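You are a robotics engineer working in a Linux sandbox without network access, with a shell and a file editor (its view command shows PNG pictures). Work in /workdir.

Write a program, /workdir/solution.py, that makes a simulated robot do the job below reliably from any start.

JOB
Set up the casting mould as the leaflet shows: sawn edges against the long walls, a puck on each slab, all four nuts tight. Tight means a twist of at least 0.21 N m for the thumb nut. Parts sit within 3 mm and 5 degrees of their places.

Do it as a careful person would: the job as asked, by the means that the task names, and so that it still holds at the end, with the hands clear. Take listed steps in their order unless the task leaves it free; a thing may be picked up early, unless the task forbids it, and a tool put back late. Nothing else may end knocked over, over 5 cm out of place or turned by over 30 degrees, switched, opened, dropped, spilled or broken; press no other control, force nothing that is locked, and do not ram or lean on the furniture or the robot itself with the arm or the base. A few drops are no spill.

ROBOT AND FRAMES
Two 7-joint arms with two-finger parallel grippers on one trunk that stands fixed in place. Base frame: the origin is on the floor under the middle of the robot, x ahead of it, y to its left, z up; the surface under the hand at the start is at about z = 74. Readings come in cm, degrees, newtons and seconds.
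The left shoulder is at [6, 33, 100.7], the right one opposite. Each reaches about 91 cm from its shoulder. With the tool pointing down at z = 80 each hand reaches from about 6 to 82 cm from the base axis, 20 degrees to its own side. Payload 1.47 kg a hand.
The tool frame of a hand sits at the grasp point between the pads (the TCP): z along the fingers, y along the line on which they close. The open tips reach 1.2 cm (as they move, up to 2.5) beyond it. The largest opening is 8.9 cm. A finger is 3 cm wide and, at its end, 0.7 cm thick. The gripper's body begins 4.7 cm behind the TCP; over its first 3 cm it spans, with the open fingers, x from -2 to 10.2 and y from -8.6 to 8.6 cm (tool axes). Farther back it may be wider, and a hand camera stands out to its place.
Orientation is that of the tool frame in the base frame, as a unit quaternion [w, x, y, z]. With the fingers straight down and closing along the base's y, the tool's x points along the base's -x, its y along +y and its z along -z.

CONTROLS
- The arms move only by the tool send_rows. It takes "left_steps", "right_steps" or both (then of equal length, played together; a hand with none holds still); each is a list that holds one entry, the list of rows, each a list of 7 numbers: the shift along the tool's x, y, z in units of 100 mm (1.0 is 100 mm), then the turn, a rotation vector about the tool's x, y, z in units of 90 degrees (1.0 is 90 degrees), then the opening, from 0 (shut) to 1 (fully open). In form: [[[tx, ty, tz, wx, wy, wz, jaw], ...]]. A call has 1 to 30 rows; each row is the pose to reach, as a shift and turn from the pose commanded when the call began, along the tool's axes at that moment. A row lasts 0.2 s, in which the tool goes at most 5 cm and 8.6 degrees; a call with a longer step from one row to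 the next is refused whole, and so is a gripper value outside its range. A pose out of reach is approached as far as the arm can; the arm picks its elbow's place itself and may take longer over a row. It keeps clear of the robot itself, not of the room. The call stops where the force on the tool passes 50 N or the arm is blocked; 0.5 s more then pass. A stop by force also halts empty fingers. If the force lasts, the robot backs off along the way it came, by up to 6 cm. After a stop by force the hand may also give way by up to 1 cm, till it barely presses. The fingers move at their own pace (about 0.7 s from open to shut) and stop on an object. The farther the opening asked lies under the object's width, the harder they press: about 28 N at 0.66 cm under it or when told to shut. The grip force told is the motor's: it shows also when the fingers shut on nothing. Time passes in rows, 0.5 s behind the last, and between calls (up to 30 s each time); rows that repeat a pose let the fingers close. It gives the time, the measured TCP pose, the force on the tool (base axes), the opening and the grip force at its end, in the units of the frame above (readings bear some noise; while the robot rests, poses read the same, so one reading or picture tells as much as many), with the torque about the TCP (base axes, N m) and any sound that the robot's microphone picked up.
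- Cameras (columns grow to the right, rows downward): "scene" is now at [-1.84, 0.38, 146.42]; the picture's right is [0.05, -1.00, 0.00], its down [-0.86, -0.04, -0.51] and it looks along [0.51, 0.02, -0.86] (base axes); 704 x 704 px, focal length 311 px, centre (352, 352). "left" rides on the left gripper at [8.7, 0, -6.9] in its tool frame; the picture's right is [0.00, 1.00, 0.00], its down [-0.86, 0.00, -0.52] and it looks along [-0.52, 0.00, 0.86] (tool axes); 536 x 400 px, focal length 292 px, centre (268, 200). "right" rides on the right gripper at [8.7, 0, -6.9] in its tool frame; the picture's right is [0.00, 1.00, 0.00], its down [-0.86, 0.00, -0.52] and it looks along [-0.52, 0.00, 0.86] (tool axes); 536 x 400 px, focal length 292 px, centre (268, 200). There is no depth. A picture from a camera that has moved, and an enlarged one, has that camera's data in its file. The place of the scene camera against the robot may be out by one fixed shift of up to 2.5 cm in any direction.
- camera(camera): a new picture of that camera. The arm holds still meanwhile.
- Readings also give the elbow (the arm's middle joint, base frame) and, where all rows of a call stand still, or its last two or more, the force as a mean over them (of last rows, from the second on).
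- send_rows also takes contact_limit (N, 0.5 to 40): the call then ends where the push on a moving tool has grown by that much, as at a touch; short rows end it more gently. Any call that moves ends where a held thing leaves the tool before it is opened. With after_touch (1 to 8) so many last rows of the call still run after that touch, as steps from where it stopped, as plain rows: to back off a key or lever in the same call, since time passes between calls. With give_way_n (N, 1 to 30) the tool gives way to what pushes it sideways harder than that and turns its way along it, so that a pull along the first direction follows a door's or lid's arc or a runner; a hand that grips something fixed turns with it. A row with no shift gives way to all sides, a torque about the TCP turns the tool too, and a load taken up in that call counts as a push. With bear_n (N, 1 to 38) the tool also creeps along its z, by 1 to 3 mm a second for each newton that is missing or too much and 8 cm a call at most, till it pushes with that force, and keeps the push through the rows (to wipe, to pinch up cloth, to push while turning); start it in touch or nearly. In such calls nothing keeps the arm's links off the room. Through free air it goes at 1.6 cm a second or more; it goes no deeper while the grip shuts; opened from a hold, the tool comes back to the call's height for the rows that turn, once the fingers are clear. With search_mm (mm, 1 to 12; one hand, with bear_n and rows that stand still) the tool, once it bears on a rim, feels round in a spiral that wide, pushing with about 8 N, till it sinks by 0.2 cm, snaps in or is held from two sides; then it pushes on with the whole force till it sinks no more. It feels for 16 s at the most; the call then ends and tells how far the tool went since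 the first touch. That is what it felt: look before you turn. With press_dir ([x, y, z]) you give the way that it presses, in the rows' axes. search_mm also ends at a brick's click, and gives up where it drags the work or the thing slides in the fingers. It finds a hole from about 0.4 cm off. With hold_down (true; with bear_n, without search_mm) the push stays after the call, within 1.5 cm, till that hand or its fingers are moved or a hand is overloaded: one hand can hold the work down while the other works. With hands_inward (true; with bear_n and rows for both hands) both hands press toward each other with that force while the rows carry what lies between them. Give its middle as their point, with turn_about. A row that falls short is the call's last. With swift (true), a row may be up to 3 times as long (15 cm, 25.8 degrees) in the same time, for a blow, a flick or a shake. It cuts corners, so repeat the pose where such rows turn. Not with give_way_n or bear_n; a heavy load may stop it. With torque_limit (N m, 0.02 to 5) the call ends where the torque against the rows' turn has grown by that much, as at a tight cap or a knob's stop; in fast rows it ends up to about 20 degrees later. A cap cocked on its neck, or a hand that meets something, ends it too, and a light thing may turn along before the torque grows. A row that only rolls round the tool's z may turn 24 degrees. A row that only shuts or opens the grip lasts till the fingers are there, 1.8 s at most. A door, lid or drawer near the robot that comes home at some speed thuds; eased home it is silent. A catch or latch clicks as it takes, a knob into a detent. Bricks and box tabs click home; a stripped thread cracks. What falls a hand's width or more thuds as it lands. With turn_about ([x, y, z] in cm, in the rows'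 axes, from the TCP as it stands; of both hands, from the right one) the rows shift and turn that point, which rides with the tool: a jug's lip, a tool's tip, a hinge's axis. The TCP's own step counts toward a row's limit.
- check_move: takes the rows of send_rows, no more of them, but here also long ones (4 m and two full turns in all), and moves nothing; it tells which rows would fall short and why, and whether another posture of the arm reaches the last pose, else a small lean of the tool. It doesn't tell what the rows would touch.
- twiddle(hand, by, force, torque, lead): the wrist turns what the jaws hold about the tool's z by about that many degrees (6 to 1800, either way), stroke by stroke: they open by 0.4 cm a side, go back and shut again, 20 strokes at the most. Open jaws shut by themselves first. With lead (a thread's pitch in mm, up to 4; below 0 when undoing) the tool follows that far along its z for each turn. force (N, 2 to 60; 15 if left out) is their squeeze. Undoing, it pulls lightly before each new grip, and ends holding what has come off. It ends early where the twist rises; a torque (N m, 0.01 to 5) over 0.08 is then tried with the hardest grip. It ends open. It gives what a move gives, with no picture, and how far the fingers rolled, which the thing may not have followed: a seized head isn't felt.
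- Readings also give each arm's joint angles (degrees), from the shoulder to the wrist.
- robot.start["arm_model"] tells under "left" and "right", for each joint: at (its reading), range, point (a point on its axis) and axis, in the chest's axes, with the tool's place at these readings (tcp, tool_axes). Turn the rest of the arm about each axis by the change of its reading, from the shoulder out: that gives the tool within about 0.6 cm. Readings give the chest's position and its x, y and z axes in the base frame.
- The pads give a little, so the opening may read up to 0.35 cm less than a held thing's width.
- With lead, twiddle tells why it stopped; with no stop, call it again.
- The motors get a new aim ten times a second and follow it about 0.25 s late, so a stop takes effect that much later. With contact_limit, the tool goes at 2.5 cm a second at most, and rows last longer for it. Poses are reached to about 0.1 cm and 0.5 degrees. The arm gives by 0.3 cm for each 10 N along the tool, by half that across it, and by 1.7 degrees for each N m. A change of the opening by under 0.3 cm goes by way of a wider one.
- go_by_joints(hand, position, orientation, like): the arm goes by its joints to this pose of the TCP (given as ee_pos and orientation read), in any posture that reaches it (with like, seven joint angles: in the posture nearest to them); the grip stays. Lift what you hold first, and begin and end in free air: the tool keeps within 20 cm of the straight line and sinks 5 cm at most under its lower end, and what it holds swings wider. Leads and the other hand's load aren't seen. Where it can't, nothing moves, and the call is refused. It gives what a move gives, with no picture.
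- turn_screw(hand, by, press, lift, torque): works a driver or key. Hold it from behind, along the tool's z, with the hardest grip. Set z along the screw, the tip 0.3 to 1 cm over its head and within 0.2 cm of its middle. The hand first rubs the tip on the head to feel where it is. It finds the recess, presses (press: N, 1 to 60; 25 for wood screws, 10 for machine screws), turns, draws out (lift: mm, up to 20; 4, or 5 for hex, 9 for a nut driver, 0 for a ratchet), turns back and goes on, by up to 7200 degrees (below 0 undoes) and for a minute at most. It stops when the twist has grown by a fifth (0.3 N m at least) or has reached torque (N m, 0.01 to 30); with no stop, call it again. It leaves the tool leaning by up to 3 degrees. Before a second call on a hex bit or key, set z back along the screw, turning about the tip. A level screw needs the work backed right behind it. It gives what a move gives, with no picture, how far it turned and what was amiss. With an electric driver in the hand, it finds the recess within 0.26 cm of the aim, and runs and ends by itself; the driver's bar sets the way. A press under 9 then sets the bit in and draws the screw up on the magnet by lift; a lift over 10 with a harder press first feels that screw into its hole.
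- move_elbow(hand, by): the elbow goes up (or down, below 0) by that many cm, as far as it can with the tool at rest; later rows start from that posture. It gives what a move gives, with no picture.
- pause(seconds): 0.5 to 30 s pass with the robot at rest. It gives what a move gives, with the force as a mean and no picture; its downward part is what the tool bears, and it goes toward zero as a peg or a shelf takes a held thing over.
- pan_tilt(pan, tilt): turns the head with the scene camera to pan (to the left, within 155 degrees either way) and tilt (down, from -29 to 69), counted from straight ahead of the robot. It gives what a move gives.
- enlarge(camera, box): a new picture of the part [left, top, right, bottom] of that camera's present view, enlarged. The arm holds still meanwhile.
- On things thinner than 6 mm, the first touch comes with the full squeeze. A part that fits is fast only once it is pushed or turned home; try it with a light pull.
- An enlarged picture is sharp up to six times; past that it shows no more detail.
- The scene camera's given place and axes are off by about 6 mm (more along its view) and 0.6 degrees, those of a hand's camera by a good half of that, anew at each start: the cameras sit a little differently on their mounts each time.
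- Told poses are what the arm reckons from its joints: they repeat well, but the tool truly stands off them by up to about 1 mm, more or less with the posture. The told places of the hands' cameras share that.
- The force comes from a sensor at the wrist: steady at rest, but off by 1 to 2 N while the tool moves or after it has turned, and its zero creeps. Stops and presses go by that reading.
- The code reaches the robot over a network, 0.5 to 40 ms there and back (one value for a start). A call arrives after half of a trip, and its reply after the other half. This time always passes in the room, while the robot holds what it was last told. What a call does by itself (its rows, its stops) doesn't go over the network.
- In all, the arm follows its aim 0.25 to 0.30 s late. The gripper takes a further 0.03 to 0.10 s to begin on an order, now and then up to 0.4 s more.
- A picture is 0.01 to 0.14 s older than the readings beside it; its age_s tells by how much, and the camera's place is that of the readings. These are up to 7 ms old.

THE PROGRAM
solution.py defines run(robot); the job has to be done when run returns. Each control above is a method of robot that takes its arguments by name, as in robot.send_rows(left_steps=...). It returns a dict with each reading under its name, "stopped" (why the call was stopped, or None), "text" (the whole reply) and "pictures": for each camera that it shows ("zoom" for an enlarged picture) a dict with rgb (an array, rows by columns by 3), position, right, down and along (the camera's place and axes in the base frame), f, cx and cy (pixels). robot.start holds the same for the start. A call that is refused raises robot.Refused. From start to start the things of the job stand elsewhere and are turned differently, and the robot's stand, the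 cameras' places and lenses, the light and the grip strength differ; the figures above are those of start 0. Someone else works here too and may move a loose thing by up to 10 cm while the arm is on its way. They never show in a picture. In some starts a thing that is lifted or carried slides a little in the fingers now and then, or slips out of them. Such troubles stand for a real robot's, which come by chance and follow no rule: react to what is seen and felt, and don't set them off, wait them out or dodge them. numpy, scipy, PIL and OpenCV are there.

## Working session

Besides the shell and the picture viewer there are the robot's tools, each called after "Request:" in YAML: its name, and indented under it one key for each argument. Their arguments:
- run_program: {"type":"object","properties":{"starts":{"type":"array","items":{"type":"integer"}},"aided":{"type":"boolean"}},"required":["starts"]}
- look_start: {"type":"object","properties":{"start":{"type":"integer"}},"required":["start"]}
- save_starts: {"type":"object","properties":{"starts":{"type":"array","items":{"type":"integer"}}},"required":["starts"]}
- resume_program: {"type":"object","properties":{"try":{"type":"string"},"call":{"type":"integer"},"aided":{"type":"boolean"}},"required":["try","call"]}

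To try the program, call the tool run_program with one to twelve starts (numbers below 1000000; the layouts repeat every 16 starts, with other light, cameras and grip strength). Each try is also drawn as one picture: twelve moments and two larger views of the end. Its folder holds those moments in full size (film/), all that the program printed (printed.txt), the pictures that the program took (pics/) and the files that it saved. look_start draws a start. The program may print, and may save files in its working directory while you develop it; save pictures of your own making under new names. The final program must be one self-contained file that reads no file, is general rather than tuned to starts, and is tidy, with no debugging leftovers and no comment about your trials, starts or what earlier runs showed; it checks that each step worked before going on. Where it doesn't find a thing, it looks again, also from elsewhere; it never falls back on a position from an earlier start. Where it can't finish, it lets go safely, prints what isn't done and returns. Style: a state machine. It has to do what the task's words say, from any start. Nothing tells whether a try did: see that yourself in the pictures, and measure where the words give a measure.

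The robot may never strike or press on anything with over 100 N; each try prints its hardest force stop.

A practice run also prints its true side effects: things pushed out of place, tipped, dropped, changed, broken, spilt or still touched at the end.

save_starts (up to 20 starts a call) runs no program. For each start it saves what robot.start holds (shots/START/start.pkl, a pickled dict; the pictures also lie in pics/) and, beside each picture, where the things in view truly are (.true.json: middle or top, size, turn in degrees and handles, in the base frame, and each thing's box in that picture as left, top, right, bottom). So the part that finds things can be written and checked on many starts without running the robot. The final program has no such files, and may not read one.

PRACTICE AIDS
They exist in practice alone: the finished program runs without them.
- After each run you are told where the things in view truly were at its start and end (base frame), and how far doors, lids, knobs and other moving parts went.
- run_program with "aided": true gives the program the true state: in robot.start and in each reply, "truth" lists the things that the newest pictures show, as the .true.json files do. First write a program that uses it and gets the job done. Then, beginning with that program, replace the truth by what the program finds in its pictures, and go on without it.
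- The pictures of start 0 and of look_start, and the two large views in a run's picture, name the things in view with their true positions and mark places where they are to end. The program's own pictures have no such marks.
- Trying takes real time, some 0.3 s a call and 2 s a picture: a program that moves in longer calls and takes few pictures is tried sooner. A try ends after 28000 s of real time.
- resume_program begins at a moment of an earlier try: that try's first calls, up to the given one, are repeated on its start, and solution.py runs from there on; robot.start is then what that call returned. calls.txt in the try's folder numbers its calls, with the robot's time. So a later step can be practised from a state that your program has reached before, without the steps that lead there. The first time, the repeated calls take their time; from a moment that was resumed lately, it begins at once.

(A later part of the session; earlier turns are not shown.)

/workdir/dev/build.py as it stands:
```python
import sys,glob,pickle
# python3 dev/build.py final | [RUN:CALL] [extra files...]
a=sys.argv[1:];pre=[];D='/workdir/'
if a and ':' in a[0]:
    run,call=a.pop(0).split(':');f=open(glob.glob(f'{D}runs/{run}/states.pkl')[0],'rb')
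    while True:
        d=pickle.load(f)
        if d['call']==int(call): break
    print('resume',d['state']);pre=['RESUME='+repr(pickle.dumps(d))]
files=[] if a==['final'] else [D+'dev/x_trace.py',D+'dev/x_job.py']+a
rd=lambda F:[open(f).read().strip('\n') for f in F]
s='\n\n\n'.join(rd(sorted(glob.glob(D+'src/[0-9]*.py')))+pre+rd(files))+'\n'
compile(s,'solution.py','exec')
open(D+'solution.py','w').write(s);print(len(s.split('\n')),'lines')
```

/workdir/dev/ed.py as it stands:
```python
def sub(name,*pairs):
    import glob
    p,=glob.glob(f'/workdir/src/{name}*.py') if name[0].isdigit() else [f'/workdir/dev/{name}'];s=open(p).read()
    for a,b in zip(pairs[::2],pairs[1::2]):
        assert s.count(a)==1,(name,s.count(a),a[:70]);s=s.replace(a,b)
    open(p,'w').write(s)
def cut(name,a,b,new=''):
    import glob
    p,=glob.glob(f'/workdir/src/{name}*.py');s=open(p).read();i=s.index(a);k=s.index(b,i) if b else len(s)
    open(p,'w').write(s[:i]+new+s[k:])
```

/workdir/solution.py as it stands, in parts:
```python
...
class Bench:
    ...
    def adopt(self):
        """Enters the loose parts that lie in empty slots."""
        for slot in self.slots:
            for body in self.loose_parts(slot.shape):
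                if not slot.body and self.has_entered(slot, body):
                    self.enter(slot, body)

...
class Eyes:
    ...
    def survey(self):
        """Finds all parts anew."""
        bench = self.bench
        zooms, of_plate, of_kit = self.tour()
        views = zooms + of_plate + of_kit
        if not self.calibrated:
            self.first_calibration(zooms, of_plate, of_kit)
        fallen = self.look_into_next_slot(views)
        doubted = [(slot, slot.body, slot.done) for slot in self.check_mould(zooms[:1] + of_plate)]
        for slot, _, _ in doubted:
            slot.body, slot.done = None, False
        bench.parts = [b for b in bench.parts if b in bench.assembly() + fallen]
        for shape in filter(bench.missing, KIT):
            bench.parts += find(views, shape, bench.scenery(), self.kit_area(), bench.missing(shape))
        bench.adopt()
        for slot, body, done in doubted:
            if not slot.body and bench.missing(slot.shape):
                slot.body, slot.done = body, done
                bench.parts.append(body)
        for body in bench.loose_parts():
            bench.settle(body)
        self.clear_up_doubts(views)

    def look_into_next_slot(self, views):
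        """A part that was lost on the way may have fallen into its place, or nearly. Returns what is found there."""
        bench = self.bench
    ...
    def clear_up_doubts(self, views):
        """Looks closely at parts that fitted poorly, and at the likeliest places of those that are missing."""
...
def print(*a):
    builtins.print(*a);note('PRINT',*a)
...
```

```bash
cd /workdir && export OMP_NUM_THREADS=1 OPENBLAS_NUM_THREADS=1; W=150 dev/tr 026_start113 376 396; S=1 C=2 python3 dev/fits.py 026_start113 72,74,117,118; grep -i "yellow" runs/026_start113/*.txt | grep -v trace | head
```

```text
#376 673s > l 6r p [69.04 11.74 88.73] f [1. 0.9 -0.2] t [-0.06 0.03 -0.18] gap 8.87 0.1
#377 673s > view 71 left
#377 673s track yellow slab 1 v [70, 71] 0.74 d [-0.16 -0.02 0.04 -0.04 -2.81 0.64]
#378 676s > r 6r L5 p [73.83 -0.56 84.25] f [0.1 0 -0.4] t [-0.02 0 0.01] gap 4.28 26.8
#379 677s > r 4r p [73.89 -0.53 84.2 ] f [0.2 0.2 -0.6] t [-0.04 0.01 0.01] gap 4.28 27.3
#380 681s > r 17r L2.5 p [73.85 -0.58 82.97] f [0.1 -0.2 -0.4] t [0. 0.01 0.01] gap 4.28 27.7
#381 683s > r 8r L6 p [73.88 -0.54 80.91] f [0.2 0.6 0.8] t [-0.01 -0.02 -0.03] gap 4.28 27.4
#382 684s > r 11r L3 p [73.88 -0.57 80.8 ] f [0.3 -0.4 1.1] t [0.13 0.06 0.02] gap 4.28 27.3 stopped in row 5 (right hand): the force on the tool chan
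#383 687s > r 10r L7 p [73.83 -0.57 84.4 ] f [-0.2 -0.1 -1. ] t [0.04 -0.03 -0.02] gap 4.28 27.8
#384 689s > r 6r p [73.8 -0.5 84.91] f [-0.2 0 -1. ] t [0.03 -0.02 0 ] gap 4.28 27.3
#385 689s > view 72 right
#385 689s track base plate 9 v [72] 0.71 d [-0.01 0.03 0 0. 0 0.07]
#386 689s > view 73 left
#386 689s track yellow slab 1 v [72, 73] 0.68 d [-0.33 0 0.21 -0.16 -1.06 -0.35]
#387 691s > r 4r L5 p [73.86 -0.43 84.55] f [0. 0.3 -0.6] t [-0.04 0 0. ] gap 4.28 27.5
#388 692s > r 4r p [73.84 -0.34 84.56] f [0.3 0 -0.5] t [-0.01 0.03 0.01] gap 4.28 26.5
#389 696s > r 17r L2.5 p [73.85 -0.42 83.39] f [-0.1 0.3 -0.7] t [-0.03 -0.02 -0.02] gap 4.28 27.6
#390 699s > r 8r L6 p [73.82 -0.36 81.1 ] f [-0.1 -0.1 -0.7] t [0.03 -0.01 -0.01] gap 4.28 27.5
#391 701s > r 9r L3 p [73.81 -0.41 80.82] f [0. -0.1 0 ] t [-0.04 0.02 0.01] gap 4.28 27.7 stopped in row 7 (right hand): the force on the tool change
#392 702s > r 2r p [73.81 -0.4 80.81] f [0. 0.2 0.1] t [-0.04 0.01 0 ] gap 5.2 0.1
#393 704s > r 10r p [73.29 -4.08 86.77] f [0.3 -0.1 0.2] t [-0.01 0.04 0.03] gap 5.2 0.2
#394 705s > r 2r p [73.29 -4.08 86.77] f [0.3 0.1 0 ] t [-0.02 0.04 0.03] gap 8.87 0.2
#395 705s > view 74 right
#395 705s track base plate 9 v [74] 0.73 d [-0.01 -0.04 0 0 0 0.02]
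#395 705s track yellow slab 1 v [74] 0.54 d [-0.1 0.01 -0.03 -0.02 0 -0.57]
#395 705s PRINT Trouble: the near right yellow slab is not seen in its place
#395 705s STATE put_back near right yellow slab wall 869 cpu 54
#395 705s STATE let_go near right yellow slab wall 869 cpu 54
#395 705s STATE begin near right yellow slab wall 869 cpu 54
#396 707s > l 4r p [69.06 11.74 93.18] f [0.9 0.9 -0.2] t [-0.06 0.02 -0.17] gap 8.87 0.1
runs/026_start113/printed.txt:Trouble: the near right yellow slab is not seen in its place
runs/026_start113/printed.txt:Trouble: the yellow slab slipped out of the fingers
```

View /workdir/m.png

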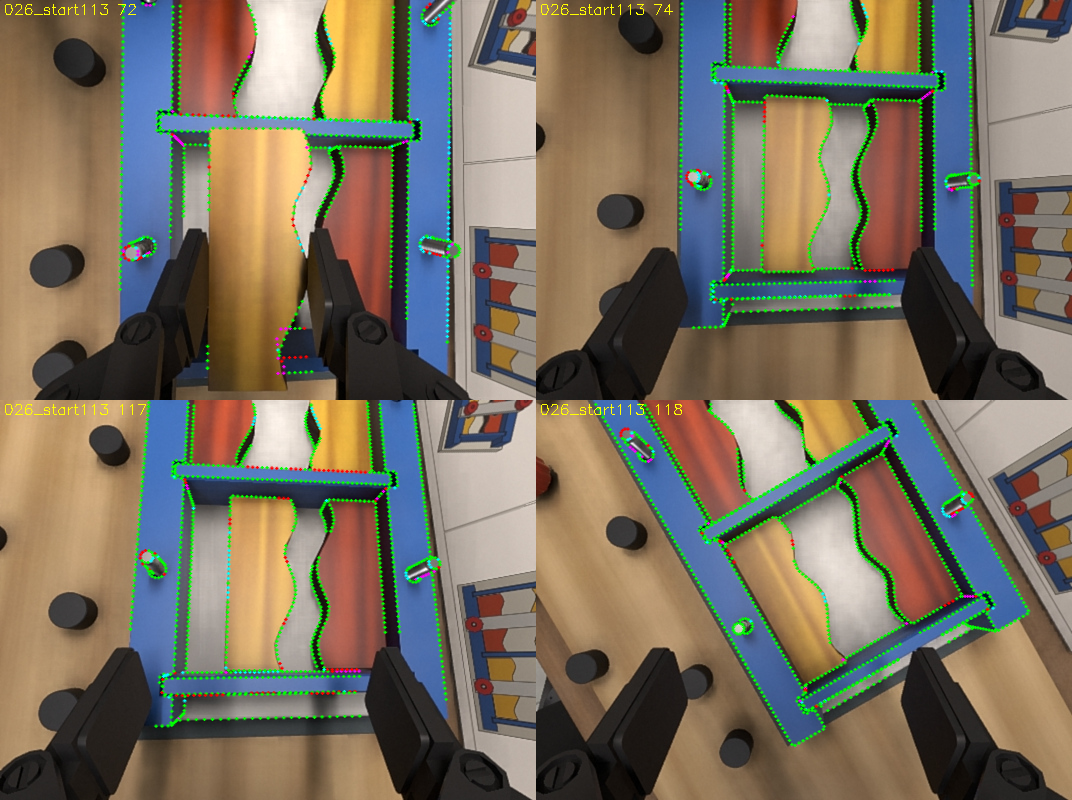

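```bash
cd /workdir && export OMP_NUM_THREADS=1 OPENBLAS_NUM_THREADS=1; W=150 dev/tr 026_start113 466 490 | grep -v go_by; S=1 C=2 python3 dev/fits.py 026_start113 96,97,98,115; grep -n "def agreement" -A32 src/40_vision.py; grep -n "LIKELY\b.*=\|SURE.*=" src/*.py | head -3
```

```text
#466 846s > l 4r p [72.47 1.24 91.67] f [0.5 0 -0.3] t [0. 0.06 -0.02] gap 8.87 0.1
#468 851s > l 6r p [66.67 -2.71 88.19] f [0. 0.5 0 ] t [-0.03 0.01 -0.05] gap 8.87 0.1
#469 851s > view 95 left
#469 851s plate [75.96 6.98 77.07 0 -0.01 -0.01] leaf [90.38 6.06 74. 0 0. 1.26]
#469 851s clamp bar 0.97 [76. 35.5 77. ] yaw 0 tilt 0
#469 851s clamp bar 0.92 [71. 25.7 76.5] yaw 5 tilt 23
#469 851s thumb nut 0.96 [58.8 19. 76.5] yaw -0 tilt 0
#469 851s thumb nut 0.94 [62.8 36.6 76.5] yaw -0 tilt 0
#469 851s thumb nut 0.85 [52.2 13.3 75.1] yaw -179 tilt 0
#469 851s thumb nut 0.82 [51.9 29.2 75.4] yaw -120 tilt 52
#469 851s puck 0.96 [62. -1.1 76.2] yaw 0 tilt 0
#469 851s puck 0.96 [55.3 4.1 76.2] yaw 0 tilt 0
#469 851s puck 0.95 [63.2 11.5 76.2] yaw 0 tilt 0
#469 851s puck 0.91 [62.2 -7.3 76.2] yaw 0 tilt 0
#469 851s yellow slab 0.79 [74.1 0.7 78. ] yaw -91 tilt 0
#469 851s STATE choose near right yellow slab wall 1024 cpu 76
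#469 851s STATE approach near right yellow slab wall 1031 cpu 83 r:89/40>80/40 s2 $2.7
#470 859s > l 4r p [66.65 -2.69 92.04] f [0. 0.4 -0.1] t [-0.03 -0.01 -0.05] gap 8.87 0.1
#472 865s > l 6r p [34.96 55.91 101.72] f [0.5 -0.1 -0.1] t [0.02 0.07 0 ] gap 8.87 0.0
#474 870s > r 6r p [73.88 -5.28 86.08] f [0.1 0.2 -0.5] t [0.02 0.01 0.02] gap 8.87 0.1
#475 870s > view 96 right
#475 870s track yellow slab 1 v [96] 0.63 d [-0.06 -0.03 -0.04 -0.05 -0.01 -0.27]
#475 870s STATE pick near right yellow slab wall 1049 cpu 83
#476 872s > r 6r p [73.92 -3.14 83.28] f [0.2 -0.1 -0.2] t [0.04 0.02 0.03] gap 5.41 0.0
#477 876s > r 12r L4.0 p [73.9 -0.84 80.61] f [-0.2 0.2 0.1] t [-0.04 -0.02 -0.01] gap 5.41 0.0
#478 877s > r 2r p [73.9 -0.84 80.62] f [0. 0.1 -0.1] t [0. 0.02 0 ] gap 4.28 27.9
#479 877s > view 97 right
#479 877s track yellow slab 1 v [97] 0.64 d [0.05 -0.02 -0.06 0.15 -0.96 0.08]
#480 879s > r 4r L7 p [73.85 -0.83 82.09] f [-0.2 0 -0.6] t [0. -0.02 -0.01] gap 4.28 27.4
#480 879s STATE deliver near right yellow slab wall 1062 cpu 83
#480 879s STATE set_down near right yellow slab wall 1062 cpu 83
#481 883s > r 17r p [74.17 -18.43 80.63] f [-0.1 -0.5 -0.7] t [0.07 -0.02 -0.01] gap 4.28 27.8
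#482 883s > view 98 right
#482 883s track yellow slab 1 v [98] 0.74 d [-0.03 -0.01 0.09 0.07 -0.74 0.47]
#483 885s > r 5r L5 p [74.1 -18.5 80.04] f [0.1 0.1 0.2] t [-0.04 0.03 0.01] gap 0.0 21.2 stopped in row 5 (right hand): the held thing left the tool;
#483 885s PRINT Trouble: the yellow slab slipped out of the fingers
#483 885s STATE put_back near right yellow slab wall 1070 cpu 83
#484 886s STATE let_go near right yellow slab wall 1071 cpu 83
#485 888s > r 2r p [74.1 -18.5 80.07] f [0.3 0 0.6] t [0. 0.02 0.02] gap 0.82 0.0
#486 890s > r 10r p [73.32 -23.04 85.32] f [0.1 0.3 0.1] t [-0.04 0.01 0 ] gap 0.82 0.0
#487 892s > r 2r p [73.32 -23.04 85.32] f [0.1 0.1 0.2] t [-0.03 0.01 0.01] gap 8.84 0.1
#487 892s STATE begin near right yellow slab wall 1077 cpu 83
#488 893s > r 4r p [73.31 -23.02 92.07] f [0.3 -0.1 -0.3] t [0.02 0.03 0.02] gap 8.84 0.1
#490 897s > r 6r p [35.06 -56.04 101.63] f [-1. -1. 1.5] t [0.12 -0.1 -0.01] gap 8.84 0.1
#490 897s STATE survey near right yellow slab wall 1082 cpu 83
285:def agreement(views, bodies, scenery):
286-    """The share of the bodies' edges that the views bear out (0 to 1), and how many outlines' worth they show."""
287-    shares = []
288-    for by_colour, tolerance in ((True, 0.15), (False, 0.07)):
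289-        outlines = [Outline(v, b, scenery, by_colour).search(1.5 * tolerance + b.shape.chamfer / 2)
290-                    for v in views for b in bodies]
291-        shown = sum(o.length.sum() for o in outlines)
292-        shares.append(sum(o.matched(tolerance + o.body.shape.chamfer / 2) for o in outlines) / (shown + 0.5))
293-    return np.mean(shares), sum(o.length.sum() / (o.whole + 1e-6) for o in outlines)
294-
295-
296-def track(views, bodies, spread, frame, scenery, enough=0.85, leaps=()):
297-    """Fits bodies that move as one, from near by and if need be from further off. Returns their agreement.
298-
299-    `leaps` are larger shifts that they may have made.
300-    """
301-    start, tries = [b.T for b in bodies], []
302-    ways = [(stages, np.zeros(3)) for stages in (FINE, ROUGH[1:] + FINE, WIDE + FINE, ((2.0, True),) + ROUGH + FINE)]
303-    for stages, leap in ways + [(WIDE + FINE, leap) for leap in leaps]:
304-        for body, T in zip(bodies, start):
305-            body.T = shift(leap) @ T
306-        fit(views, [Freedom(bodies, spread, frame)], scenery, stages, jitter=False)
307-        doubt = 0.02 * bool(tries) + 0.04 * min(1, bodies[0].moved_since(start[0]))
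308-        tries.append((agreement(views, bodies, scenery)[0] - doubt, [b.T for b in bodies]))
309-        if tries[-1][0] > enough:
310-            break
311-    score, poses = max(tries, key=lambda pair: pair[0])
312-    for body, T in zip(bodies, poses):
313-        body.T = T
314-    return score
src/45_find.py:6:SURE, LIKELY = 0.85, 0.55
src/45_find.py:186:        if best.score > SURE and number % (1 if len(shape.flips) == 4 or shape.round else 2) == 0:
src/45_find.py:210:        if sum(b.score > SURE - 0.1 for b in found) >= count:
```

View /workdir/m.png

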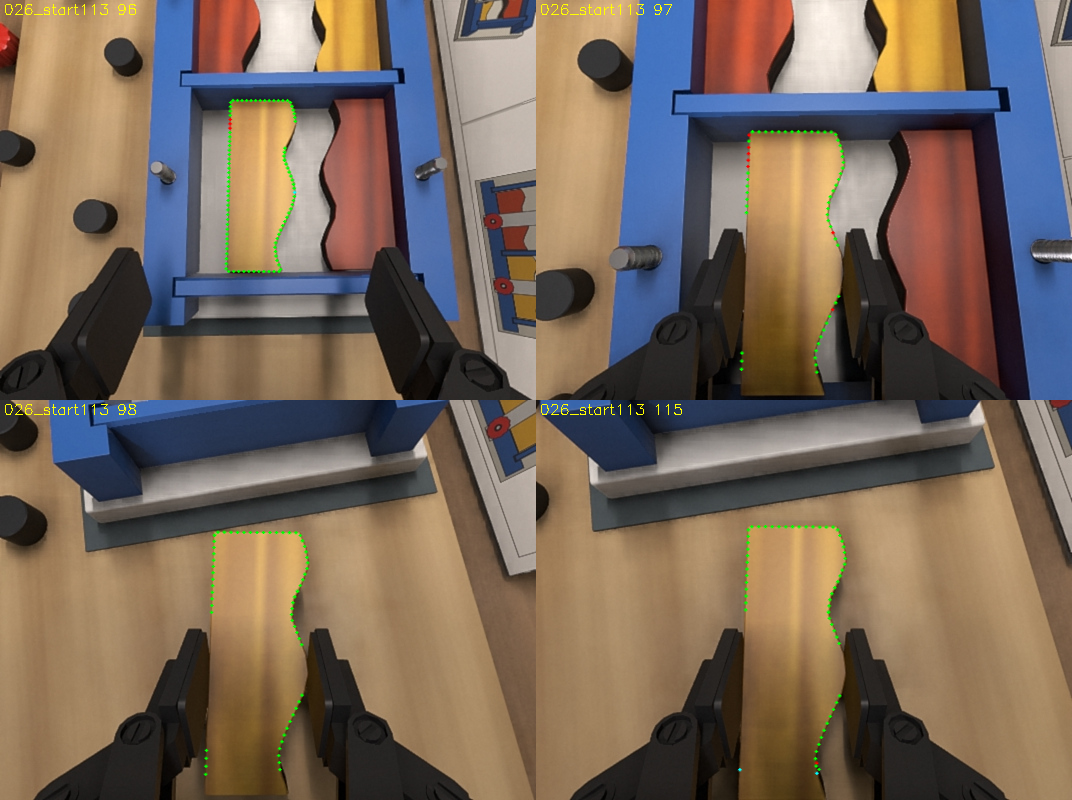

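```bash
cd /workdir && export OMP_NUM_THREADS=1 OPENBLAS_NUM_THREADS=1 && cd dev && cat > e2.py <<'EOF'
from ed import *
sub('65','''        self.clear_up_doubts(views)

''','''        self.clear_up_doubts(views)
        bench.adopt()

''')
EOF
python3 e2.py; cd ..; python3 dev/build.py final; python3 -m pyflakes solution.py 2>&1 | head; python3 -c "import solution; print('ok')"; wc solution.py; diff -r bak/10 src; grep -n "open(\|pickle\|truth\|imwrite" solution.py
```

```text
2982 lines
python3.13: No module named pyflakes
ok
  2981  17441 145763 solution.py
diff -r bak/10/65_eyes.py src/65_eyes.py
116a117
>         bench.adopt()
diff -r bak/10/70_hands.py src/70_hands.py
107c107,110
<         """Lowers a part all the way to the pose T, giving way to its guides. Returns the height that is left."""
---
>         """Lowers a part all the way to the pose T, giving way to its guides. Returns the height that is left.
> 
>         Two hands hold only by friction, so they ease off after each push and never push hard.
>         """
110c113
<         for push in pushes:
---
>         for push in pushes if len(arms) == 1 else pushes[:3]:
113a117,118
>             if len(arms) == 2:
>                 self.guide(body, settled([raised(body.T, 0.4)]))
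diff -r bak/10/80_job.py src/80_job.py
17c17
<         self.troubles, self.plans = collections.Counter(), collections.Counter()
---
>         self.troubles, self.plans, self.misses = (collections.Counter() for _ in range(3))
29a30
>             self.plans.clear()
82a84
>         """Grips and lifts the part. After a miss it is looked for again, after another its neighbours too."""
87c89,90
<             return self.seek
---
>             self.misses[self.slot] += 1
>             return self.seek if self.misses[self.slot] % 2 else self.begin
189,192c192
<         for arm in self.rig.arms:
<             if arm.held:
<                 self.rig.call("pause", seconds=1)
<                 arm.held = None if arm.has_lost_hold() else arm.held
---
>         self.rig.call("pause", seconds=1)
193a194
>         lost = any(arm.has_lost_hold() for arm in arms)
195,196c196,200
<             hands.bring(body, raised(self.stand, STUD_HEIGHT + 1))
<             hands.lower(body, self.stand)
---
>             if not lost:
>                 hands.bring(body, raised(self.stand, STUD_HEIGHT + 1))
>                 hands.lower(body, self.stand)
>         elif lost:
>             arms[0].held = None
```

Request:
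run_program:
  starts: [115,116,117,118,119,120,121,122,123,124,125,126]

```text
start 115: the program ran to its end; ended at 2284 s after 1278 calls; force stops 0; side effects: none; picture: runs/027_start115/film.png
truly, at the start (base frame, cm): long mould wall middle [70.2, 55.4, 75.7], turned 5.0 degrees; long mould wall middle [66.2, 44.6, 77.1], turned 11.0 degrees; short mould wall middle [78.5, -28.8, 77.1], turned -90.0 degrees; short mould wall middle [75.6, -40.9, 75.7], turned -111.0 degrees; short mould wall middle [58.7, -36.0, 77.1], turned -91.0 degrees; red live-edge slab middle [63.0, -14.2, 76.3], turned 0.0 degrees; hold-down puck middle [54.4, 12.3, 76.2], turned -150.0 degrees; yellow live-edge slab middle [59.1, -23.7, 76.3], turned 176.0 degrees; hold-down puck middle [60.8, 8.1, 76.2], turned 47.0 degrees; yellow live-edge slab middle [81.9, -12.9, 76.3], turned -167.0 degrees; hold-down puck middle [58.2, 3.0, 76.2], turned -162.0 degrees; red live-edge slab middle [78.0, -21.7, 76.3], turned 0.0 degrees; hold-down puck middle [51.7, -4.5, 75.2], turned 77.0 degrees; clamp bar middle [76.0, 35.5, 77.0], turned -90.0 degrees; clamp bar middle [76.0, 29.5, 77.0], turned -90.0 degrees; thumb nut middle [62.8, 36.5, 76.5], turned 97.0 degrees
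truly, at the end (base frame, cm): long mould wall middle [68.4, 7.2, 78.8], turned -90.0 degrees; long mould wall middle [83.4, 7.2, 78.8], turned 90.0 degrees; short mould wall middle [75.9, -5.3, 78.8], turned -90.0 degrees; short mould wall middle [75.8, 7.2, 78.8], turned -90.0 degrees; short mould wall middle [75.8, 19.7, 78.8], turned 90.0 degrees; red live-edge slab middle [71.8, 13.3, 78.0], turned -90.0 degrees; hold-down puck middle [80.1, 13.5, 79.7], turned 1.0 degrees; yellow live-edge slab middle [79.9, 13.5, 78.0], turned 90.0 degrees; hold-down puck middle [71.9, 13.4, 79.7], turned 167.0 degrees; yellow live-edge slab middle [71.9, 0.9, 78.0], turned -90.0 degrees; red live-edge slab middle [79.9, 1.0, 78.0], turned 90.0 degrees; clamp bar middle [75.8, 13.4, 81.1], turned -90.0 degrees; clamp bar middle [76.0, 1.0, 81.1], turned -90.0 degrees; thumb nut middle [68.5, 13.4, 82.8], turned 138.0 degrees; thumb nut middle [68.5, 0.9, 82.8], turned -45.0 degrees; thumb nut middle [83.3, 13.5, 82.8], turned 132.0 degrees
The mould is set up and all four nuts are tight.

start 116: the program ran to its end; ended at 2078 s after 1123 calls; force stops 0; side effects: none; picture: runs/027_start116/film.png
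truly, at the start (base frame, cm): long mould wall middle [61.7, 52.5, 76.8], turned -21.0 degrees; long mould wall middle [65.5, 41.8, 77.1], turned -180.0 degrees; short mould wall middle [67.4, -36.2, 77.1], turned 174.0 degrees; short mould wall middle [78.1, -41.8, 75.7], turned -129.0 degrees; short mould wall middle [56.0, -37.1, 77.0], turned 27.0 degrees; red live-edge slab middle [58.0, -14.2, 76.3], turned 0.0 degrees; hold-down puck middle [55.5, 6.1, 76.2], turned -8.0 degrees; yellow live-edge slab middle [56.6, -20.4, 76.3], turned 179.0 degrees; hold-down puck middle [55.4, 1.6, 76.2], turned -152.0 degrees; yellow live-edge slab middle [73.0, -14.2, 76.3], turned 0.0 degrees; hold-down puck middle [50.6, -1.3, 76.2], turned 42.0 degrees; red live-edge slab middle [78.9, -27.8, 76.3], turned -83.0 degrees; hold-down puck middle [55.5, -6.9, 76.2], turned -56.0 degrees; clamp bar middle [71.0, 35.5, 77.0], turned -90.0 degrees; clamp bar middle [69.5, 25.4, 76.5], turned -85.0 degrees; thumb nut middle [52.1, 31.8, 76.5], turned -60.0 degrees
truly, at the end (base frame, cm): long mould wall middle [78.2, 7.2, 78.8], turned 90.0 degrees; long mould wall middle [63.2, 7.2, 78.8], turned -90.0 degrees; short mould wall middle [70.7, 19.7, 78.8], turned 90.0 degrees; short mould wall middle [70.7, -5.3, 78.8], turned -90.0 degrees; short mould wall middle [70.8, 7.1, 78.8], turned -90.0 degrees; red live-edge slab middle [74.7, 0.9, 78.0], turned 90.0 degrees; yellow live-edge slab middle [74.7, 13.4, 78.0], turned 90.0 degrees; hold-down puck middle [66.5, 13.4, 79.7], turned -32.0 degrees; yellow live-edge slab middle [66.6, 1.0, 78.0], turned -90.0 degrees; hold-down puck middle [74.8, 13.4, 79.7], turned -153.0 degrees; red live-edge slab middle [66.7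, 13.4, 78.0], turned -90.0 degrees; clamp bar middle [70.6, 1.0, 81.1], turned -90.0 degrees; clamp bar middle [70.6, 13.5, 81.1], turned 90.0 degrees; thumb nut middle [78.1, 0.9, 82.8], turned 72.0 degrees; thumb nut middle [63.3, 1.0, 82.8], turned -71.0 degrees; thumb nut middle [63.3, 13.5, 82.8], turned -93.0 degrees
The mould is set up and all four nuts are tight.

start 117: the program ran to its end; ended at 2188 s after 1178 calls; force stops 0; side effects: none; picture: runs/027_start117/film.png
truly, at the start (base frame, cm): long mould wall middle [67.6, 45.1, 75.2], turned -175.0 degrees; long mould wall middle [67.5, 33.0, 77.1], turned 2.0 degrees; short mould wall middle [73.5, -38.8, 77.1], turned -90.0 degrees; short mould wall middle [60.3, -49.5, 75.4], turned 90.0 degrees; short mould wall middle [52.8, -44.7, 77.1], turned -164.0 degrees; red live-edge slab middle [58.0, -24.2, 76.3], turned 0.0 degrees; hold-down puck middle [58.3, 1.3, 76.2], turned -59.0 degrees; yellow live-edge slab middle [58.0, -31.7, 76.3], turned 0.0 degrees; hold-down puck middle [52.4, -1.0, 76.2], turned -146.0 degrees; yellow live-edge slab middle [73.0, -24.2, 76.3], turned 0.0 degrees; hold-down puck middle [51.9, -9.4, 76.2], turned -90.0 degrees; red live-edge slab middle [76.5, -32.4, 76.3], turned -8.0 degrees; hold-down puck middle [47.0, -19.1, 74.8], turned -28.0 degrees; clamp bar middle [71.0, 25.5, 77.0], turned -90.0 degrees; clamp bar middle [71.0, 19.5, 77.0], turned -90.0 degrees; thumb nut middle [47.1, 29.7, 75.1], turned 110.0 degrees
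truly, at the end (base frame, cm): long mould wall middle [63.4, -2.9, 78.8], turned -90.0 degrees; long mould wall middle [78.3, -2.9, 78.8], turned 90.0 degrees; short mould wall middle [70.8, -2.9, 78.8], turned -90.0 degrees; short mould wall middle [70.8, -15.4, 78.8], turned 90.0 degrees; short mould wall middle [70.7, 9.6, 78.8], turned -90.0 degrees; red live-edge slab middle [66.8, 3.3, 78.0], turned -90.0 degrees; yellow live-edge slab middle [66.8, -9.1, 78.0], turned -90.0 degrees; yellow live-edge slab middle [74.9, 3.4, 78.0], turned 90.0 degrees; hold-down puck middle [75.0, -9.2, 79.7], turned 121.0 degrees; red live-edge slab middle [74.9, -9.1, 78.0], turned 90.0 degrees; hold-down puck middle [66.9, -9.1, 79.7], turned -43.0 degrees; clamp bar middle [70.8, 3.3, 81.1], turned -90.0 degrees; clamp bar middle [70.9, -9.2, 81.1], turned -90.0 degrees; thumb nut middle [63.4, 3.4, 82.8], turned 106.0 degrees; thumb nut middle [78.2, -9.1, 82.8], turned -127.0 degrees; thumb nut middle [78.2, 3.4, 82.8], turned 140.0 degrees
Trouble: stopped in row 10 (right hand): the held thing left the tool; the commanded pose is now the measured one
The mould is set up and all four nuts are tight.

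start 118: the program ran to its end; ended at 2136 s after 1129 calls; force stops 0; side effects: none; picture: runs/027_start118/film.png
truly, at the start (base frame, cm): long mould wall middle [73.8, 50.3, 75.2], turned 175.0 degrees; long mould wall middle [70.5, 36.8, 77.1], turned -180.0 degrees; short mould wall middle [78.5, -33.8, 77.1], turned -90.0 degrees; short mould wall middle [81.2, -44.4, 74.5], turned 106.0 degrees; short mould wall middle [67.9, -43.9, 76.7], turned -180.0 degrees; red live-edge slab middle [67.9, -18.6, 76.3], turned 178.0 degrees; hold-down puck middle [59.9, 3.7, 76.2], turned -41.0 degrees; yellow live-edge slab middle [58.7, -31.5, 76.3], turned 175.0 degrees; hold-down puck middle [55.0, 1.9, 76.2], turned -150.0 degrees; yellow live-edge slab middle [82.1, -18.2, 76.3], turned -179.0 degrees; hold-down puck middle [55.5, -8.3, 76.2], turned 89.0 degrees; red live-edge slab middle [78.0, -26.7, 76.3], turned 0.0 degrees; hold-down puck middle [54.3, -12.3, 76.2], turned -101.0 degrees; clamp bar middle [76.0, 30.5, 77.0], turned -90.0 degrees; clamp bar middle [76.0, 24.5, 77.0], turned -90.0 degrees; thumb nut middle [52.1, 30.0, 75.3], turned 92.0 degrees
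truly, at the end (base frame, cm): long mould wall middle [68.4, 2.0, 78.8], turned 90.0 degrees; long mould wall middle [83.4, 2.0, 78.8], turned 90.0 degrees; short mould wall middle [76.0, 2.0, 78.8], turned -91.0 degrees; short mould wall middle [75.9, -10.4, 78.8], turned 90.0 degrees; short mould wall middle [75.8, 14.5, 78.8], turned -90.0 degrees; red live-edge slab middle [71.8, 8.3, 78.0], turned -90.0 degrees; hold-down puck middle [71.9, -4.2, 79.7], turned -161.0 degrees; yellow live-edge slab middle [79.9, 8.3, 78.0], turned 90.0 degrees; hold-down puck middle [80.1, 8.3, 79.7], turned 0.0 degrees; yellow live-edge slab middle [71.8, -4.1, 78.0], turned -90.0 degrees; hold-down puck middle [71.8, 8.3, 79.7], turned -136.0 degrees; red live-edge slab middle [79.9, -4.3, 78.0], turned 90.0 degrees; hold-down puck middle [80.0, -4.1, 79.7], turned 139.0 degrees; clamp bar middle [75.8, 8.3, 81.1], turned -90.0 degrees; clamp bar middle [75.8, -4.2, 81.1], turned -90.0 degrees; thumb nut middle [68.5, -4.2, 82.8], turned -66.0 degrees
The mould is set up and all four nuts are tight.

start 119: the program ran to its end; ended at 2274 s after 1190 calls; force stops 0; side effects: none; picture: runs/027_start119/film.png
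truly, at the start (base frame, cm): long mould wall middle [65.5, 37.5, 77.1], turned -180.0 degrees; long mould wall middle [65.5, 31.8, 77.1], turned -180.0 degrees; short mould wall middle [73.5, -38.8, 77.1], turned -90.0 degrees; short mould wall middle [66.9, -49.9, 75.3], turned -90.0 degrees; short mould wall middle [46.6, -42.8, 74.5], turned 5.0 degrees; red live-edge slab middle [58.0, -24.2, 76.3], turned 0.0 degrees; hold-down puck middle [57.2, 1.0, 76.2], turned 157.0 degrees; yellow live-edge slab middle [58.6, -35.6, 76.3], turned 159.0 degrees; hold-down puck middle [46.6, -1.7, 75.2], turned -88.0 degrees; yellow live-edge slab middle [75.3, -22.7, 76.3], turned 14.0 degrees; hold-down puck middle [50.5, -10.4, 76.2], turned -136.0 degrees; red live-edge slab middle [73.0, -31.7, 76.3], turned 0.0 degrees; hold-down puck middle [47.6, -15.3, 74.8], turned -170.0 degrees; clamp bar middle [75.7, 24.7, 77.0], turned -111.0 degrees; clamp bar middle [74.5, 15.6, 76.0], turned -89.0 degrees; thumb nut middle [58.4, 24.7, 76.5], turned -61.0 degrees
truly, at the end (base frame, cm): long mould wall middle [78.2, -2.9, 78.8], turned 90.0 degrees; long mould wall middle [63.3, -2.8, 78.8], turned -90.0 degrees; short mould wall middle [70.7, 9.6, 78.8], turned -90.0 degrees; short mould wall middle [70.7, -2.9, 78.8], turned -90.0 degrees; short mould wall middle [70.6, -15.4, 78.8], turned 90.0 degrees; red live-edge slab middle [66.7, 3.5, 78.0], turned -90.0 degrees; hold-down puck middle [74.9, -9.1, 79.7], turned -127.0 degrees; yellow live-edge slab middle [74.8, 3.3, 78.0], turned 90.0 degrees; hold-down puck middle [66.6, -9.1, 79.7], turned 6.0 degrees; yellow live-edge slab middle [66.6, -9.1, 78.0], turned -90.0 degrees; red live-edge slab middle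 [74.7, -9.2, 78.0], turned 90.0 degrees; clamp bar middle [70.7, -9.1, 81.1], turned -91.0 degrees; clamp bar middle [70.7, 3.4, 81.1], turned -91.0 degrees; thumb nut middle [63.4, 3.4, 82.8], turned -17.0 degrees; thumb nut middle [78.2, 3.4, 82.8], turned -118.0 degrees; thumb nut middle [63.3, -9.1, 82.8], turned -5.0 degrees
Trouble: stopped in row 9 (left hand): the held thing left the tool; the commanded pose is now the measured one
The mould is set up and all four nuts are tight.

start 120: the program ran to its end; ended at 2352 s after 1242 calls; force stops 0; side effects: none; picture: runs/027_start120/film.png
truly, at the start (base frame, cm): long mould wall middle [70.5, 47.5, 77.1], turned -180.0 degrees; long mould wall middle [70.5, 41.8, 77.1], turned -180.0 degrees; short mould wall middle [78.5, -28.8, 77.1], turned -90.0 degrees; short mould wall middle [79.1, -35.4, 77.1], turned 89.0 degrees; short mould wall middle [57.8, -40.0, 74.5], turned -108.0 degrees; red live-edge slab middle [63.0, -14.2, 76.3], turned 0.0 degrees; hold-down puck middle [55.0, 10.1, 76.2], turned -17.0 degrees; yellow live-edge slab middle [60.3, -24.6, 76.3], turned -162.0 degrees; hold-down puck middle [56.0, 3.0, 76.2], turned -75.0 degrees; yellow live-edge slab middle [78.0, -14.2, 76.3], turned 0.0 degrees; hold-down puck middle [60.7, -3.2, 76.2], turned -101.0 degrees; red live-edge slab middle [78.0, -21.7, 76.3], turned 0.0 degrees; hold-down puck middle [54.2, -10.9, 76.2], turned -7.0 degrees; clamp bar middle [76.0, 35.5, 77.0], turned -90.0 degrees; clamp bar middle [76.0, 29.5, 77.0], turned -90.0 degrees; thumb nut middle [62.2, 31.6, 76.5], turned 156.0 degrees
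truly, at the end (base frame, cm): long mould wall middle [68.4, 7.1, 78.8], turned -89.0 degrees; long mould wall middle [83.3, 7.3, 78.8], turned 91.0 degrees; short mould wall middle [75.7, 19.7, 78.8], turned 91.0 degrees; short mould wall middle [75.7, 7.2, 78.8], turned 91.0 degrees; short mould wall middle [75.9, -5.3, 78.8], turned 91.0 degrees; red live-edge slab middle [71.7, 13.4, 78.0], turned -89.0 degrees; yellow live-edge slab middle [79.8, 13.6, 78.0], turned 91.0 degrees; hold-down puck middle [80.0, 1.0, 79.7], turned 61.0 degrees; yellow live-edge slab middle [71.9, 0.9, 78.0], turned -89.0 degrees; hold-down puck middle [72.0, 1.0, 79.7], turned 20.0 degrees; red live-edge slab middle [80.0, 1.0, 78.0], turned 91.0 degrees; clamp bar middle [75.7, 13.5, 81.1], turned -89.0 degrees; clamp bar middle [76.0, 1.1, 81.1], turned -89.0 degrees; thumb nut middle [83.4, 1.1, 82.8], turned -103.0 degrees; thumb nut middle [83.2, 13.6, 82.8], turned 153.0 degrees; thumb nut middle [68.6, 0.9, 82.8], turned -114.0 degrees
Trouble: stopped in row 8 (left hand): the held thing left the tool; the commanded pose is now the measured one
The mould is set up and all four nuts are tight.

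start 121: the program ran to its end; ended at 2171 s after 1160 calls; force stops 0; side effects: none; picture: runs/027_start121/film.png
truly, at the start (base frame, cm): long mould wall middle [70.4, 47.0, 76.6], turned -45.0 degrees; long mould wall middle [70.5, 31.8, 77.1], turned -180.0 degrees; short mould wall middle [78.5, -38.8, 77.1], turned -90.0 degrees; short mould wall middle [70.0, -51.1, 75.7], turned -62.0 degrees; short mould wall middle [58.6, -46.9, 77.0], turned -167.0 degrees; red live-edge slab middle [58.4, -21.5, 76.3], turned 90.0 degrees; hold-down puck middle [53.0, 2.0, 75.2], turned -85.0 degrees; yellow live-edge slab middle [63.1, -35.0, 76.3], turned 0.0 degrees; hold-down puck middle [52.8, -6.2, 75.4], turned 101.0 degrees; yellow live-edge slab middle [78.0, -24.2, 76.3], turned 0.0 degrees; hold-down puck middle [54.8, -12.2, 76.2], turned -37.0 degrees; red live-edge slab middle [78.0, -31.7, 76.3], turned 0.0 degrees; hold-down puck middle [52.8, -18.7, 75.3], turned 98.0 degrees; clamp bar middle [76.0, 25.5, 77.0], turned -90.0 degrees; clamp bar middle [76.0, 19.5, 77.0], turned -90.0 degrees; thumb nut middle [51.9, 28.4, 75.3], turned 153.0 degrees
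truly, at the end (base frame, cm): long mould wall middle [68.4, -3.1, 78.8], turned -90.0 degrees; long mould wall middle [83.3, -3.1, 78.8], turned 90.0 degrees; short mould wall middle [75.8, -15.5, 78.8], turned -90.0 degrees; short mould wall middle [75.7, -3.1, 78.8], turned -90.0 degrees; short mould wall middle [75.8, 9.4, 78.8], turned -90.0 degrees; red live-edge slab middle [79.9, -9.3, 78.0], turned 90.0 degrees; yellow live-edge slab middle [71.8, -9.3, 78.0], turned -90.0 degrees; hold-down puck middle [71.8, 3.1, 79.7], turned -80.0 degrees; yellow live-edge slab middle [79.9, 3.2, 78.0], turned 90.0 degrees; hold-down puck middle [79.9, 3.1, 79.7], turned 83.0 degrees; red live-edge slab middle [71.8, 3.1, 78.0], turned -90.0 degrees; clamp bar middle [75.8, 3.2, 81.1], turned -89.0 degrees; clamp bar middle [75.8, -9.3, 81.1], turned -90.0 degrees; thumb nut middle [68.5, -9.3, 82.8], turned -21.0 degrees; thumb nut middle [68.4, 3.2, 82.8], turned 165.0 degrees; thumb nut middle [83.2, 3.2, 82.8], turned 3.0 degrees
The mould is set up and all four nuts are tight.

start 122: the program ran to its end; ended at 2060 s after 1115 calls; force stops 0; side effects: none; picture: runs/027_start122/film.png
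truly, at the start (base frame, cm): long mould wall middle [74.4, 30.7, 77.1], turned 1.0 degrees; long mould wall middle [65.5, 26.8, 77.1], turned -180.0 degrees; short mould wall middle [68.2, -54.7, 76.6], turned -13.0 degrees; short mould wall middle [59.5, -53.4, 76.7], turned 151.0 degrees; red live-edge slab middle [58.0, -29.2, 76.3], turned 0.0 degrees; hold-down puck middle [49.4, -7.4, 76.2], turned -173.0 degrees; yellow live-edge slab middle [58.0, -36.7, 76.3], turned 0.0 degrees; hold-down puck middle [58.1, -11.4, 76.2], turned 76.0 degrees; yellow live-edge slab middle [73.0, -29.2, 76.3], turned 0.0 degrees; hold-down puck middle [46.9, -15.8, 74.8], turned -110.0 degrees; red live-edge slab middle [73.0, -36.7, 76.3], turned 0.0 degrees; hold-down puck middle [51.1, -23.9, 76.2], turned 73.0 degrees; clamp bar middle [71.0, 20.5, 77.0], turned -90.0 degrees; clamp bar middle [71.0, 14.5, 77.0], turned -90.0 degrees; thumb nut middle [54.0, 20.5, 76.5], turned -90.0 degrees; thumb nut middle [51.5, 12.5, 76.5], turned 92.0 degrees
truly, at the end (base frame, cm): long mould wall middle [63.4, -8.0, 78.8], turned -90.0 degrees; long mould wall middle [78.3, -8.0, 78.8], turned 90.0 degrees; short mould wall middle [70.8, -20.5, 78.8], turned -90.0 degrees; short mould wall middle [70.8, -8.0, 78.8], turned 90.0 degrees; short mould wall middle [70.8, 4.5, 78.8], turned 90.0 degrees; red live-edge slab middle [74.9, -14.1, 78.0], turned 90.0 degrees; hold-down puck middle [75.0, -1.8, 79.7], turned -23.0 degrees; yellow live-edge slab middle [66.8, -14.2, 78.0], turned -90.0 degrees; hold-down puck middle [66.8, -1.8, 79.7], turned -89.0 degrees; yellow live-edge slab middle [74.9, -1.7, 78.0], turned 90.0 degrees; hold-down puck middle [66.8, -14.2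, 79.7], turned -109.0 degrees; red live-edge slab middle [66.8, -1.7, 78.0], turned -90.0 degrees; hold-down puck middle [75.0, -14.2, 79.7], turned -61.0 degrees; clamp bar middle [70.9, -1.8, 81.1], turned -90.0 degrees; clamp bar middle [70.9, -14.3, 81.1], turned -90.0 degrees; thumb nut middle [63.5, -14.3, 82.8], turned -38.0 degrees
The mould is set up and all four nuts are tight.

start 123: the program ran to its end; ended at 3229 s after 1528 calls; force stops 0; side effects: none; picture: runs/027_start123/film.png
truly, at the start (base frame, cm): long mould wall middle [67.9, 45.3, 77.1], turned 13.0 degrees; long mould wall middle [65.5, 36.8, 77.1], turned -180.0 degrees; short mould wall middle [73.5, -33.8, 77.1], turned -90.0 degrees; short mould wall middle [83.2, -37.5, 75.7], turned -5.0 degrees; short mould wall middle [56.6, -45.5, 74.5], turned 96.0 degrees; red live-edge slab middle [54.6, -17.6, 76.3], turned -175.0 degrees; hold-down puck middle [52.7, 9.4, 76.2], turned 72.0 degrees; yellow live-edge slab middle [58.3, -29.4, 76.3], turned 18.0 degrees; hold-down puck middle [49.6, 1.8, 76.2], turned -95.0 degrees; yellow live-edge slab middle [73.0, -19.2, 76.3], turned 0.0 degrees; hold-down puck middle [49.8, -4.7, 76.2], turned 69.0 degrees; red live-edge slab middle [73.0, -26.7, 76.3], turned 0.0 degrees; hold-down puck middle [54.0, -12.5, 76.2], turned -90.0 degrees; clamp bar middle [71.0, 30.5, 77.0], turned -90.0 degrees; clamp bar middle [71.0, 24.5, 77.0], turned -90.0 degrees; thumb nut middle [49.2, 28.3, 76.5], turned 107.0 degrees
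truly, at the end (base frame, cm): long mould wall middle [78.3, 2.0, 78.8], turned 90.0 degrees; long mould wall middle [65.7, 35.0, 77.1], turned 180.0 degrees; short mould wall middle [73.5, -33.8, 77.1], turned -90.0 degrees; short mould wall middle [83.2, -37.5, 75.7], turned -5.0 degrees; short mould wall middle [56.6, -45.5, 74.5], turned 96.0 degrees; red live-edge slab middle [54.6, -17.6, 76.3], turned -175.0 degrees; hold-down puck middle [52.7, 9.4, 76.2], turned 72.0 degrees; yellow live-edge slab middle [58.3, -29.4, 76.3], turned 18.0 degrees; hold-down puck middle [49.6, 1.8, 76.2], turned -95.0 degrees; yellow live-edge slab middle [73.0, -19.2, 76.3], turned 0.0 degrees; hold-down puck middle [49.8, -4.7, 76.2], turned 69.0 degrees; red live-edge slab middle [73.0, -26.7, 76.3], turned 0.0 degrees; hold-down puck middle [54.0, -12.5, 76.2], turned -90.0 degrees; clamp bar middle [71.0, 30.5, 77.0], turned -89.0 degrees; clamp bar middle [71.0, 24.5, 77.0], turned -90.0 degrees; thumb nut middle [49.2, 28.3, 76.5], turned 107.0 degrees
Trouble: stopped in row 12 (left hand): the held thing left the tool; the commanded pose is now the measured one
Trouble: the near long wall comes no nearer to its place
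Trouble: the near long wall comes no nearer to its place
Trouble: the near long wall comes no nearer to its place
Trouble: the near long wall comes no nearer to its place
Trouble: the near long wall comes no nearer to its place
Trouble: the near long wall comes no nearer to its place
Not done: near long wall, left short wall, middle short wall, right short wall, far left yellow slab, far right red slab, near left red slab, near right yellow slab, far left puck, far right puck, near left puck, near right puck, right clamp bar, left clamp bar, far left thumb nut, far right thumb nut, near left thumb nut, near right thumb nut

start 124: the program ran to its end; ended at 1987 s after 1031 calls; force stops 0; side effects: none; picture: runs/027_start124/film.png
truly, at the start (base frame, cm): long mould wall middle [66.5, 35.0, 77.1], turned -14.0 degrees; long mould wall middle [60.5, 26.8, 77.1], turned -180.0 degrees; short mould wall middle [68.5, -43.8, 77.1], turned -90.0 degrees; short mould wall middle [63.4, -53.2, 76.8], turned -168.0 degrees; short mould wall middle [53.9, -53.8, 76.7], turned 29.0 degrees; red live-edge slab middle [53.0, -29.2, 76.3], turned 0.0 degrees; hold-down puck middle [42.6, -1.5, 74.8], turned 8.0 degrees; yellow live-edge slab middle [53.0, -36.7, 76.3], turned 0.0 degrees; hold-down puck middle [49.2, -7.1, 76.2], turned -130.0 degrees; yellow live-edge slab middle [68.0, -29.2, 76.3], turned 0.0 degrees; hold-down puck middle [52.3, -15.5, 76.2], turned -92.0 degrees; red live-edge slab middle [75.4, -37.2, 76.3], turned -168.0 degrees; hold-down puck middle [41.7, -28.7, 75.2], turned 107.0 degrees; clamp bar middle [66.0, 20.5, 77.0], turned -90.0 degrees; clamp bar middle [66.0, 14.5, 77.0], turned -90.0 degrees; thumb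 nut middle [51.6, 17.9, 76.5], turned 89.0 degrees
truly, at the end (base frame, cm): long mould wall middle [58.4, -8.0, 78.8], turned -90.0 degrees; long mould wall middle [73.4, -8.0, 78.8], turned 90.0 degrees; short mould wall middle [65.8, -20.5, 78.8], turned -90.0 degrees; short mould wall middle [65.9, 4.5, 78.8], turned 90.0 degrees; short mould wall middle [65.8, -8.0, 78.8], turned -90.0 degrees; red live-edge slab middle [61.9, -1.7, 78.0], turned -90.0 degrees; hold-down puck middle [62.0, -1.8, 79.7], turned 8.0 degrees; yellow live-edge slab middle [61.8, -14.2, 78.0], turned -90.0 degrees; hold-down puck middle [70.1, -1.7, 79.7], turned 35.0 degrees; yellow live-edge slab middle [70.0, -1.8, 78.0], turned 90.0 degrees; hold-down puck middle [70.0, -14.2, 79.7], turned -32.0 degrees; red live-edge slab middle [70.0, -14.3, 78.0], turned 90.0 degrees; hold-down puck middle [61.8, -14.2, 79.7], turned -10.0 degrees; clamp bar middle [65.9, -1.7, 81.1], turned -90.0 degrees; clamp bar middle [65.9, -14.3, 81.1], turned -90.0 degrees; thumb nut middle [73.3, -1.8, 82.8], turned -129.0 degrees
The mould is set up and all four nuts are tight.

start 125: the program ran to its end; ended at 1872 s after 959 calls; force stops 0; side effects: none; picture: runs/027_start125/film.png
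truly, at the start (base frame, cm): long mould wall middle [60.5, 52.5, 77.1], turned -180.0 degrees; long mould wall middle [60.5, 46.8, 77.1], turned -180.0 degrees; short mould wall middle [68.5, -23.8, 77.1], turned -90.0 degrees; short mould wall middle [60.9, -35.7, 76.4], turned -47.0 degrees; short mould wall middle [52.5, -26.0, 77.1], turned -90.0 degrees; red live-edge slab middle [53.0, -9.2, 76.3], turned 0.0 degrees; hold-down puck middle [44.4, 13.6, 76.2], turned 104.0 degrees; yellow live-edge slab middle [53.0, -16.7, 76.3], turned 0.0 degrees; hold-down puck middle [44.2, 7.4, 76.2], turned -129.0 degrees; yellow live-edge slab middle [71.7, -8.5, 76.3], turned 18.0 degrees; hold-down puck middle [53.9, 3.5, 76.2], turned -90.0 degrees; red live-edge slab middle [68.0, -16.7, 76.3], turned 0.0 degrees; hold-down puck middle [41.3, -6.6, 75.2], turned 100.0 degrees; clamp bar middle [66.0, 40.5, 77.0], turned -90.0 degrees; clamp bar middle [66.0, 34.5, 77.0], turned -90.0 degrees; thumb nut middle [42.6, 36.7, 75.3], turned 8.0 degrees
truly, at the end (base frame, cm): long mould wall middle [73.2, 12.1, 78.8], turned 90.0 degrees; long mould wall middle [58.3, 12.1, 78.8], turned -90.0 degrees; short mould wall middle [65.9, -0.3, 78.8], turned -90.0 degrees; short mould wall middle [65.8, 12.1, 78.8], turned 90.0 degrees; short mould wall middle [65.8, 24.6, 78.8], turned -90.0 degrees; red live-edge slab middle [69.8, 5.9, 78.0], turned 90.0 degrees; hold-down puck middle [61.7, 18.3, 79.7], turned -91.0 degrees; yellow live-edge slab middle [69.8, 18.4, 78.0], turned 90.0 degrees; yellow live-edge slab middle [61.7, 5.9, 78.0], turned -90.0 degrees; hold-down puck middle [69.8, 18.3, 79.7], turned -90.0 degrees; red live-edge slab middle [61.7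, 18.4, 78.0], turned -90.0 degrees; clamp bar middle [65.8, 5.9, 81.1], turned -90.0 degrees; clamp bar middle [65.8, 18.4, 81.1], turned -90.0 degrees; thumb nut middle [58.3, 5.8, 82.8], turned 97.0 degrees; thumb nut middle [73.1, 18.3, 82.8], turned -7.0 degrees; thumb nut middle [73.1, 5.8, 82.8], turned 123.0 degrees
The mould is set up and all four nuts are tight.

start 126: the program ran to its end; ended at 2014 s after 1086 calls; force stops 0; side effects: none; picture: runs/027_start126/film.png
truly, at the start (base frame, cm): long mould wall middle [60.5, 37.5, 77.1], turned -180.0 degrees; long mould wall middle [62.2, 30.2, 77.1], turned -1.0 degrees; short mould wall middle [68.5, -38.8, 77.1], turned -90.0 degrees; short mould wall middle [61.4, -50.4, 75.3], turned 90.0 degrees; short mould wall middle [52.5, -41.0, 77.1], turned -90.0 degrees; red live-edge slab middle [53.0, -24.2, 76.3], turned 0.0 degrees; hold-down puck middle [45.1, 4.8, 76.2], turned 86.0 degrees; yellow live-edge slab middle [50.1, -32.2, 76.3], turned 153.0 degrees; hold-down puck middle [41.3, -1.1, 74.8], turned 141.0 degrees; yellow live-edge slab middle [69.8, -24.0, 76.3], turned -3.0 degrees; hold-down puck middle [53.4, -13.4, 76.2], turned 46.0 degrees; red live-edge slab middle [66.9, -32.8, 76.3], turned -6.0 degrees; hold-down puck middle [46.6, -19.1, 76.2], turned 9.0 degrees; clamp bar middle [66.0, 25.5, 77.0], turned -90.0 degrees; clamp bar middle [66.0, 19.5, 77.0], turned -90.0 degrees; thumb nut middle [53.4, 25.4, 76.5], turned 76.0 degrees
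truly, at the end (base frame, cm): long mould wall middle [73.6, -3.0, 78.8], turned 90.0 degrees; long mould wall middle [58.7, -2.9, 78.8], turned -91.0 degrees; short mould wall middle [66.3, 9.6, 78.8], turned -90.0 degrees; short mould wall middle [65.9, -15.5, 78.8], turned 90.0 degrees; short mould wall middle [66.1, -2.9, 78.8], turned -90.0 degrees; red live-edge slab middle [62.1, 3.4, 78.0], turned -91.0 degrees; yellow live-edge slab middle [70.2, 3.3, 78.0], turned 89.0 degrees; yellow live-edge slab middle [62.0, -9.2, 78.0], turned -90.0 degrees; hold-down puck middle [62.2, 3.3, 79.7], turned 60.0 degrees; red live-edge slab middle [70.1, -9.2, 78.0], turned 90.0 degrees; clamp bar middle [66.2, 3.2, 81.1], turned -91.0 degrees; clamp bar middle [66.1, -9.2, 81.1], turned -91.0 degrees; thumb nut middle [73.6, 3.2, 82.8], turned 175.0 degrees; thumb nut middle [58.7, -9.1, 82.8], turned -93.0 degrees; thumb nut middle [73.5, -9.3, 82.8], turned -167.0 degrees; thumb nut middle [58.8, 3.4, 82.8], turned 116.0 degrees
The mould is set up and all four nuts are tight.
```

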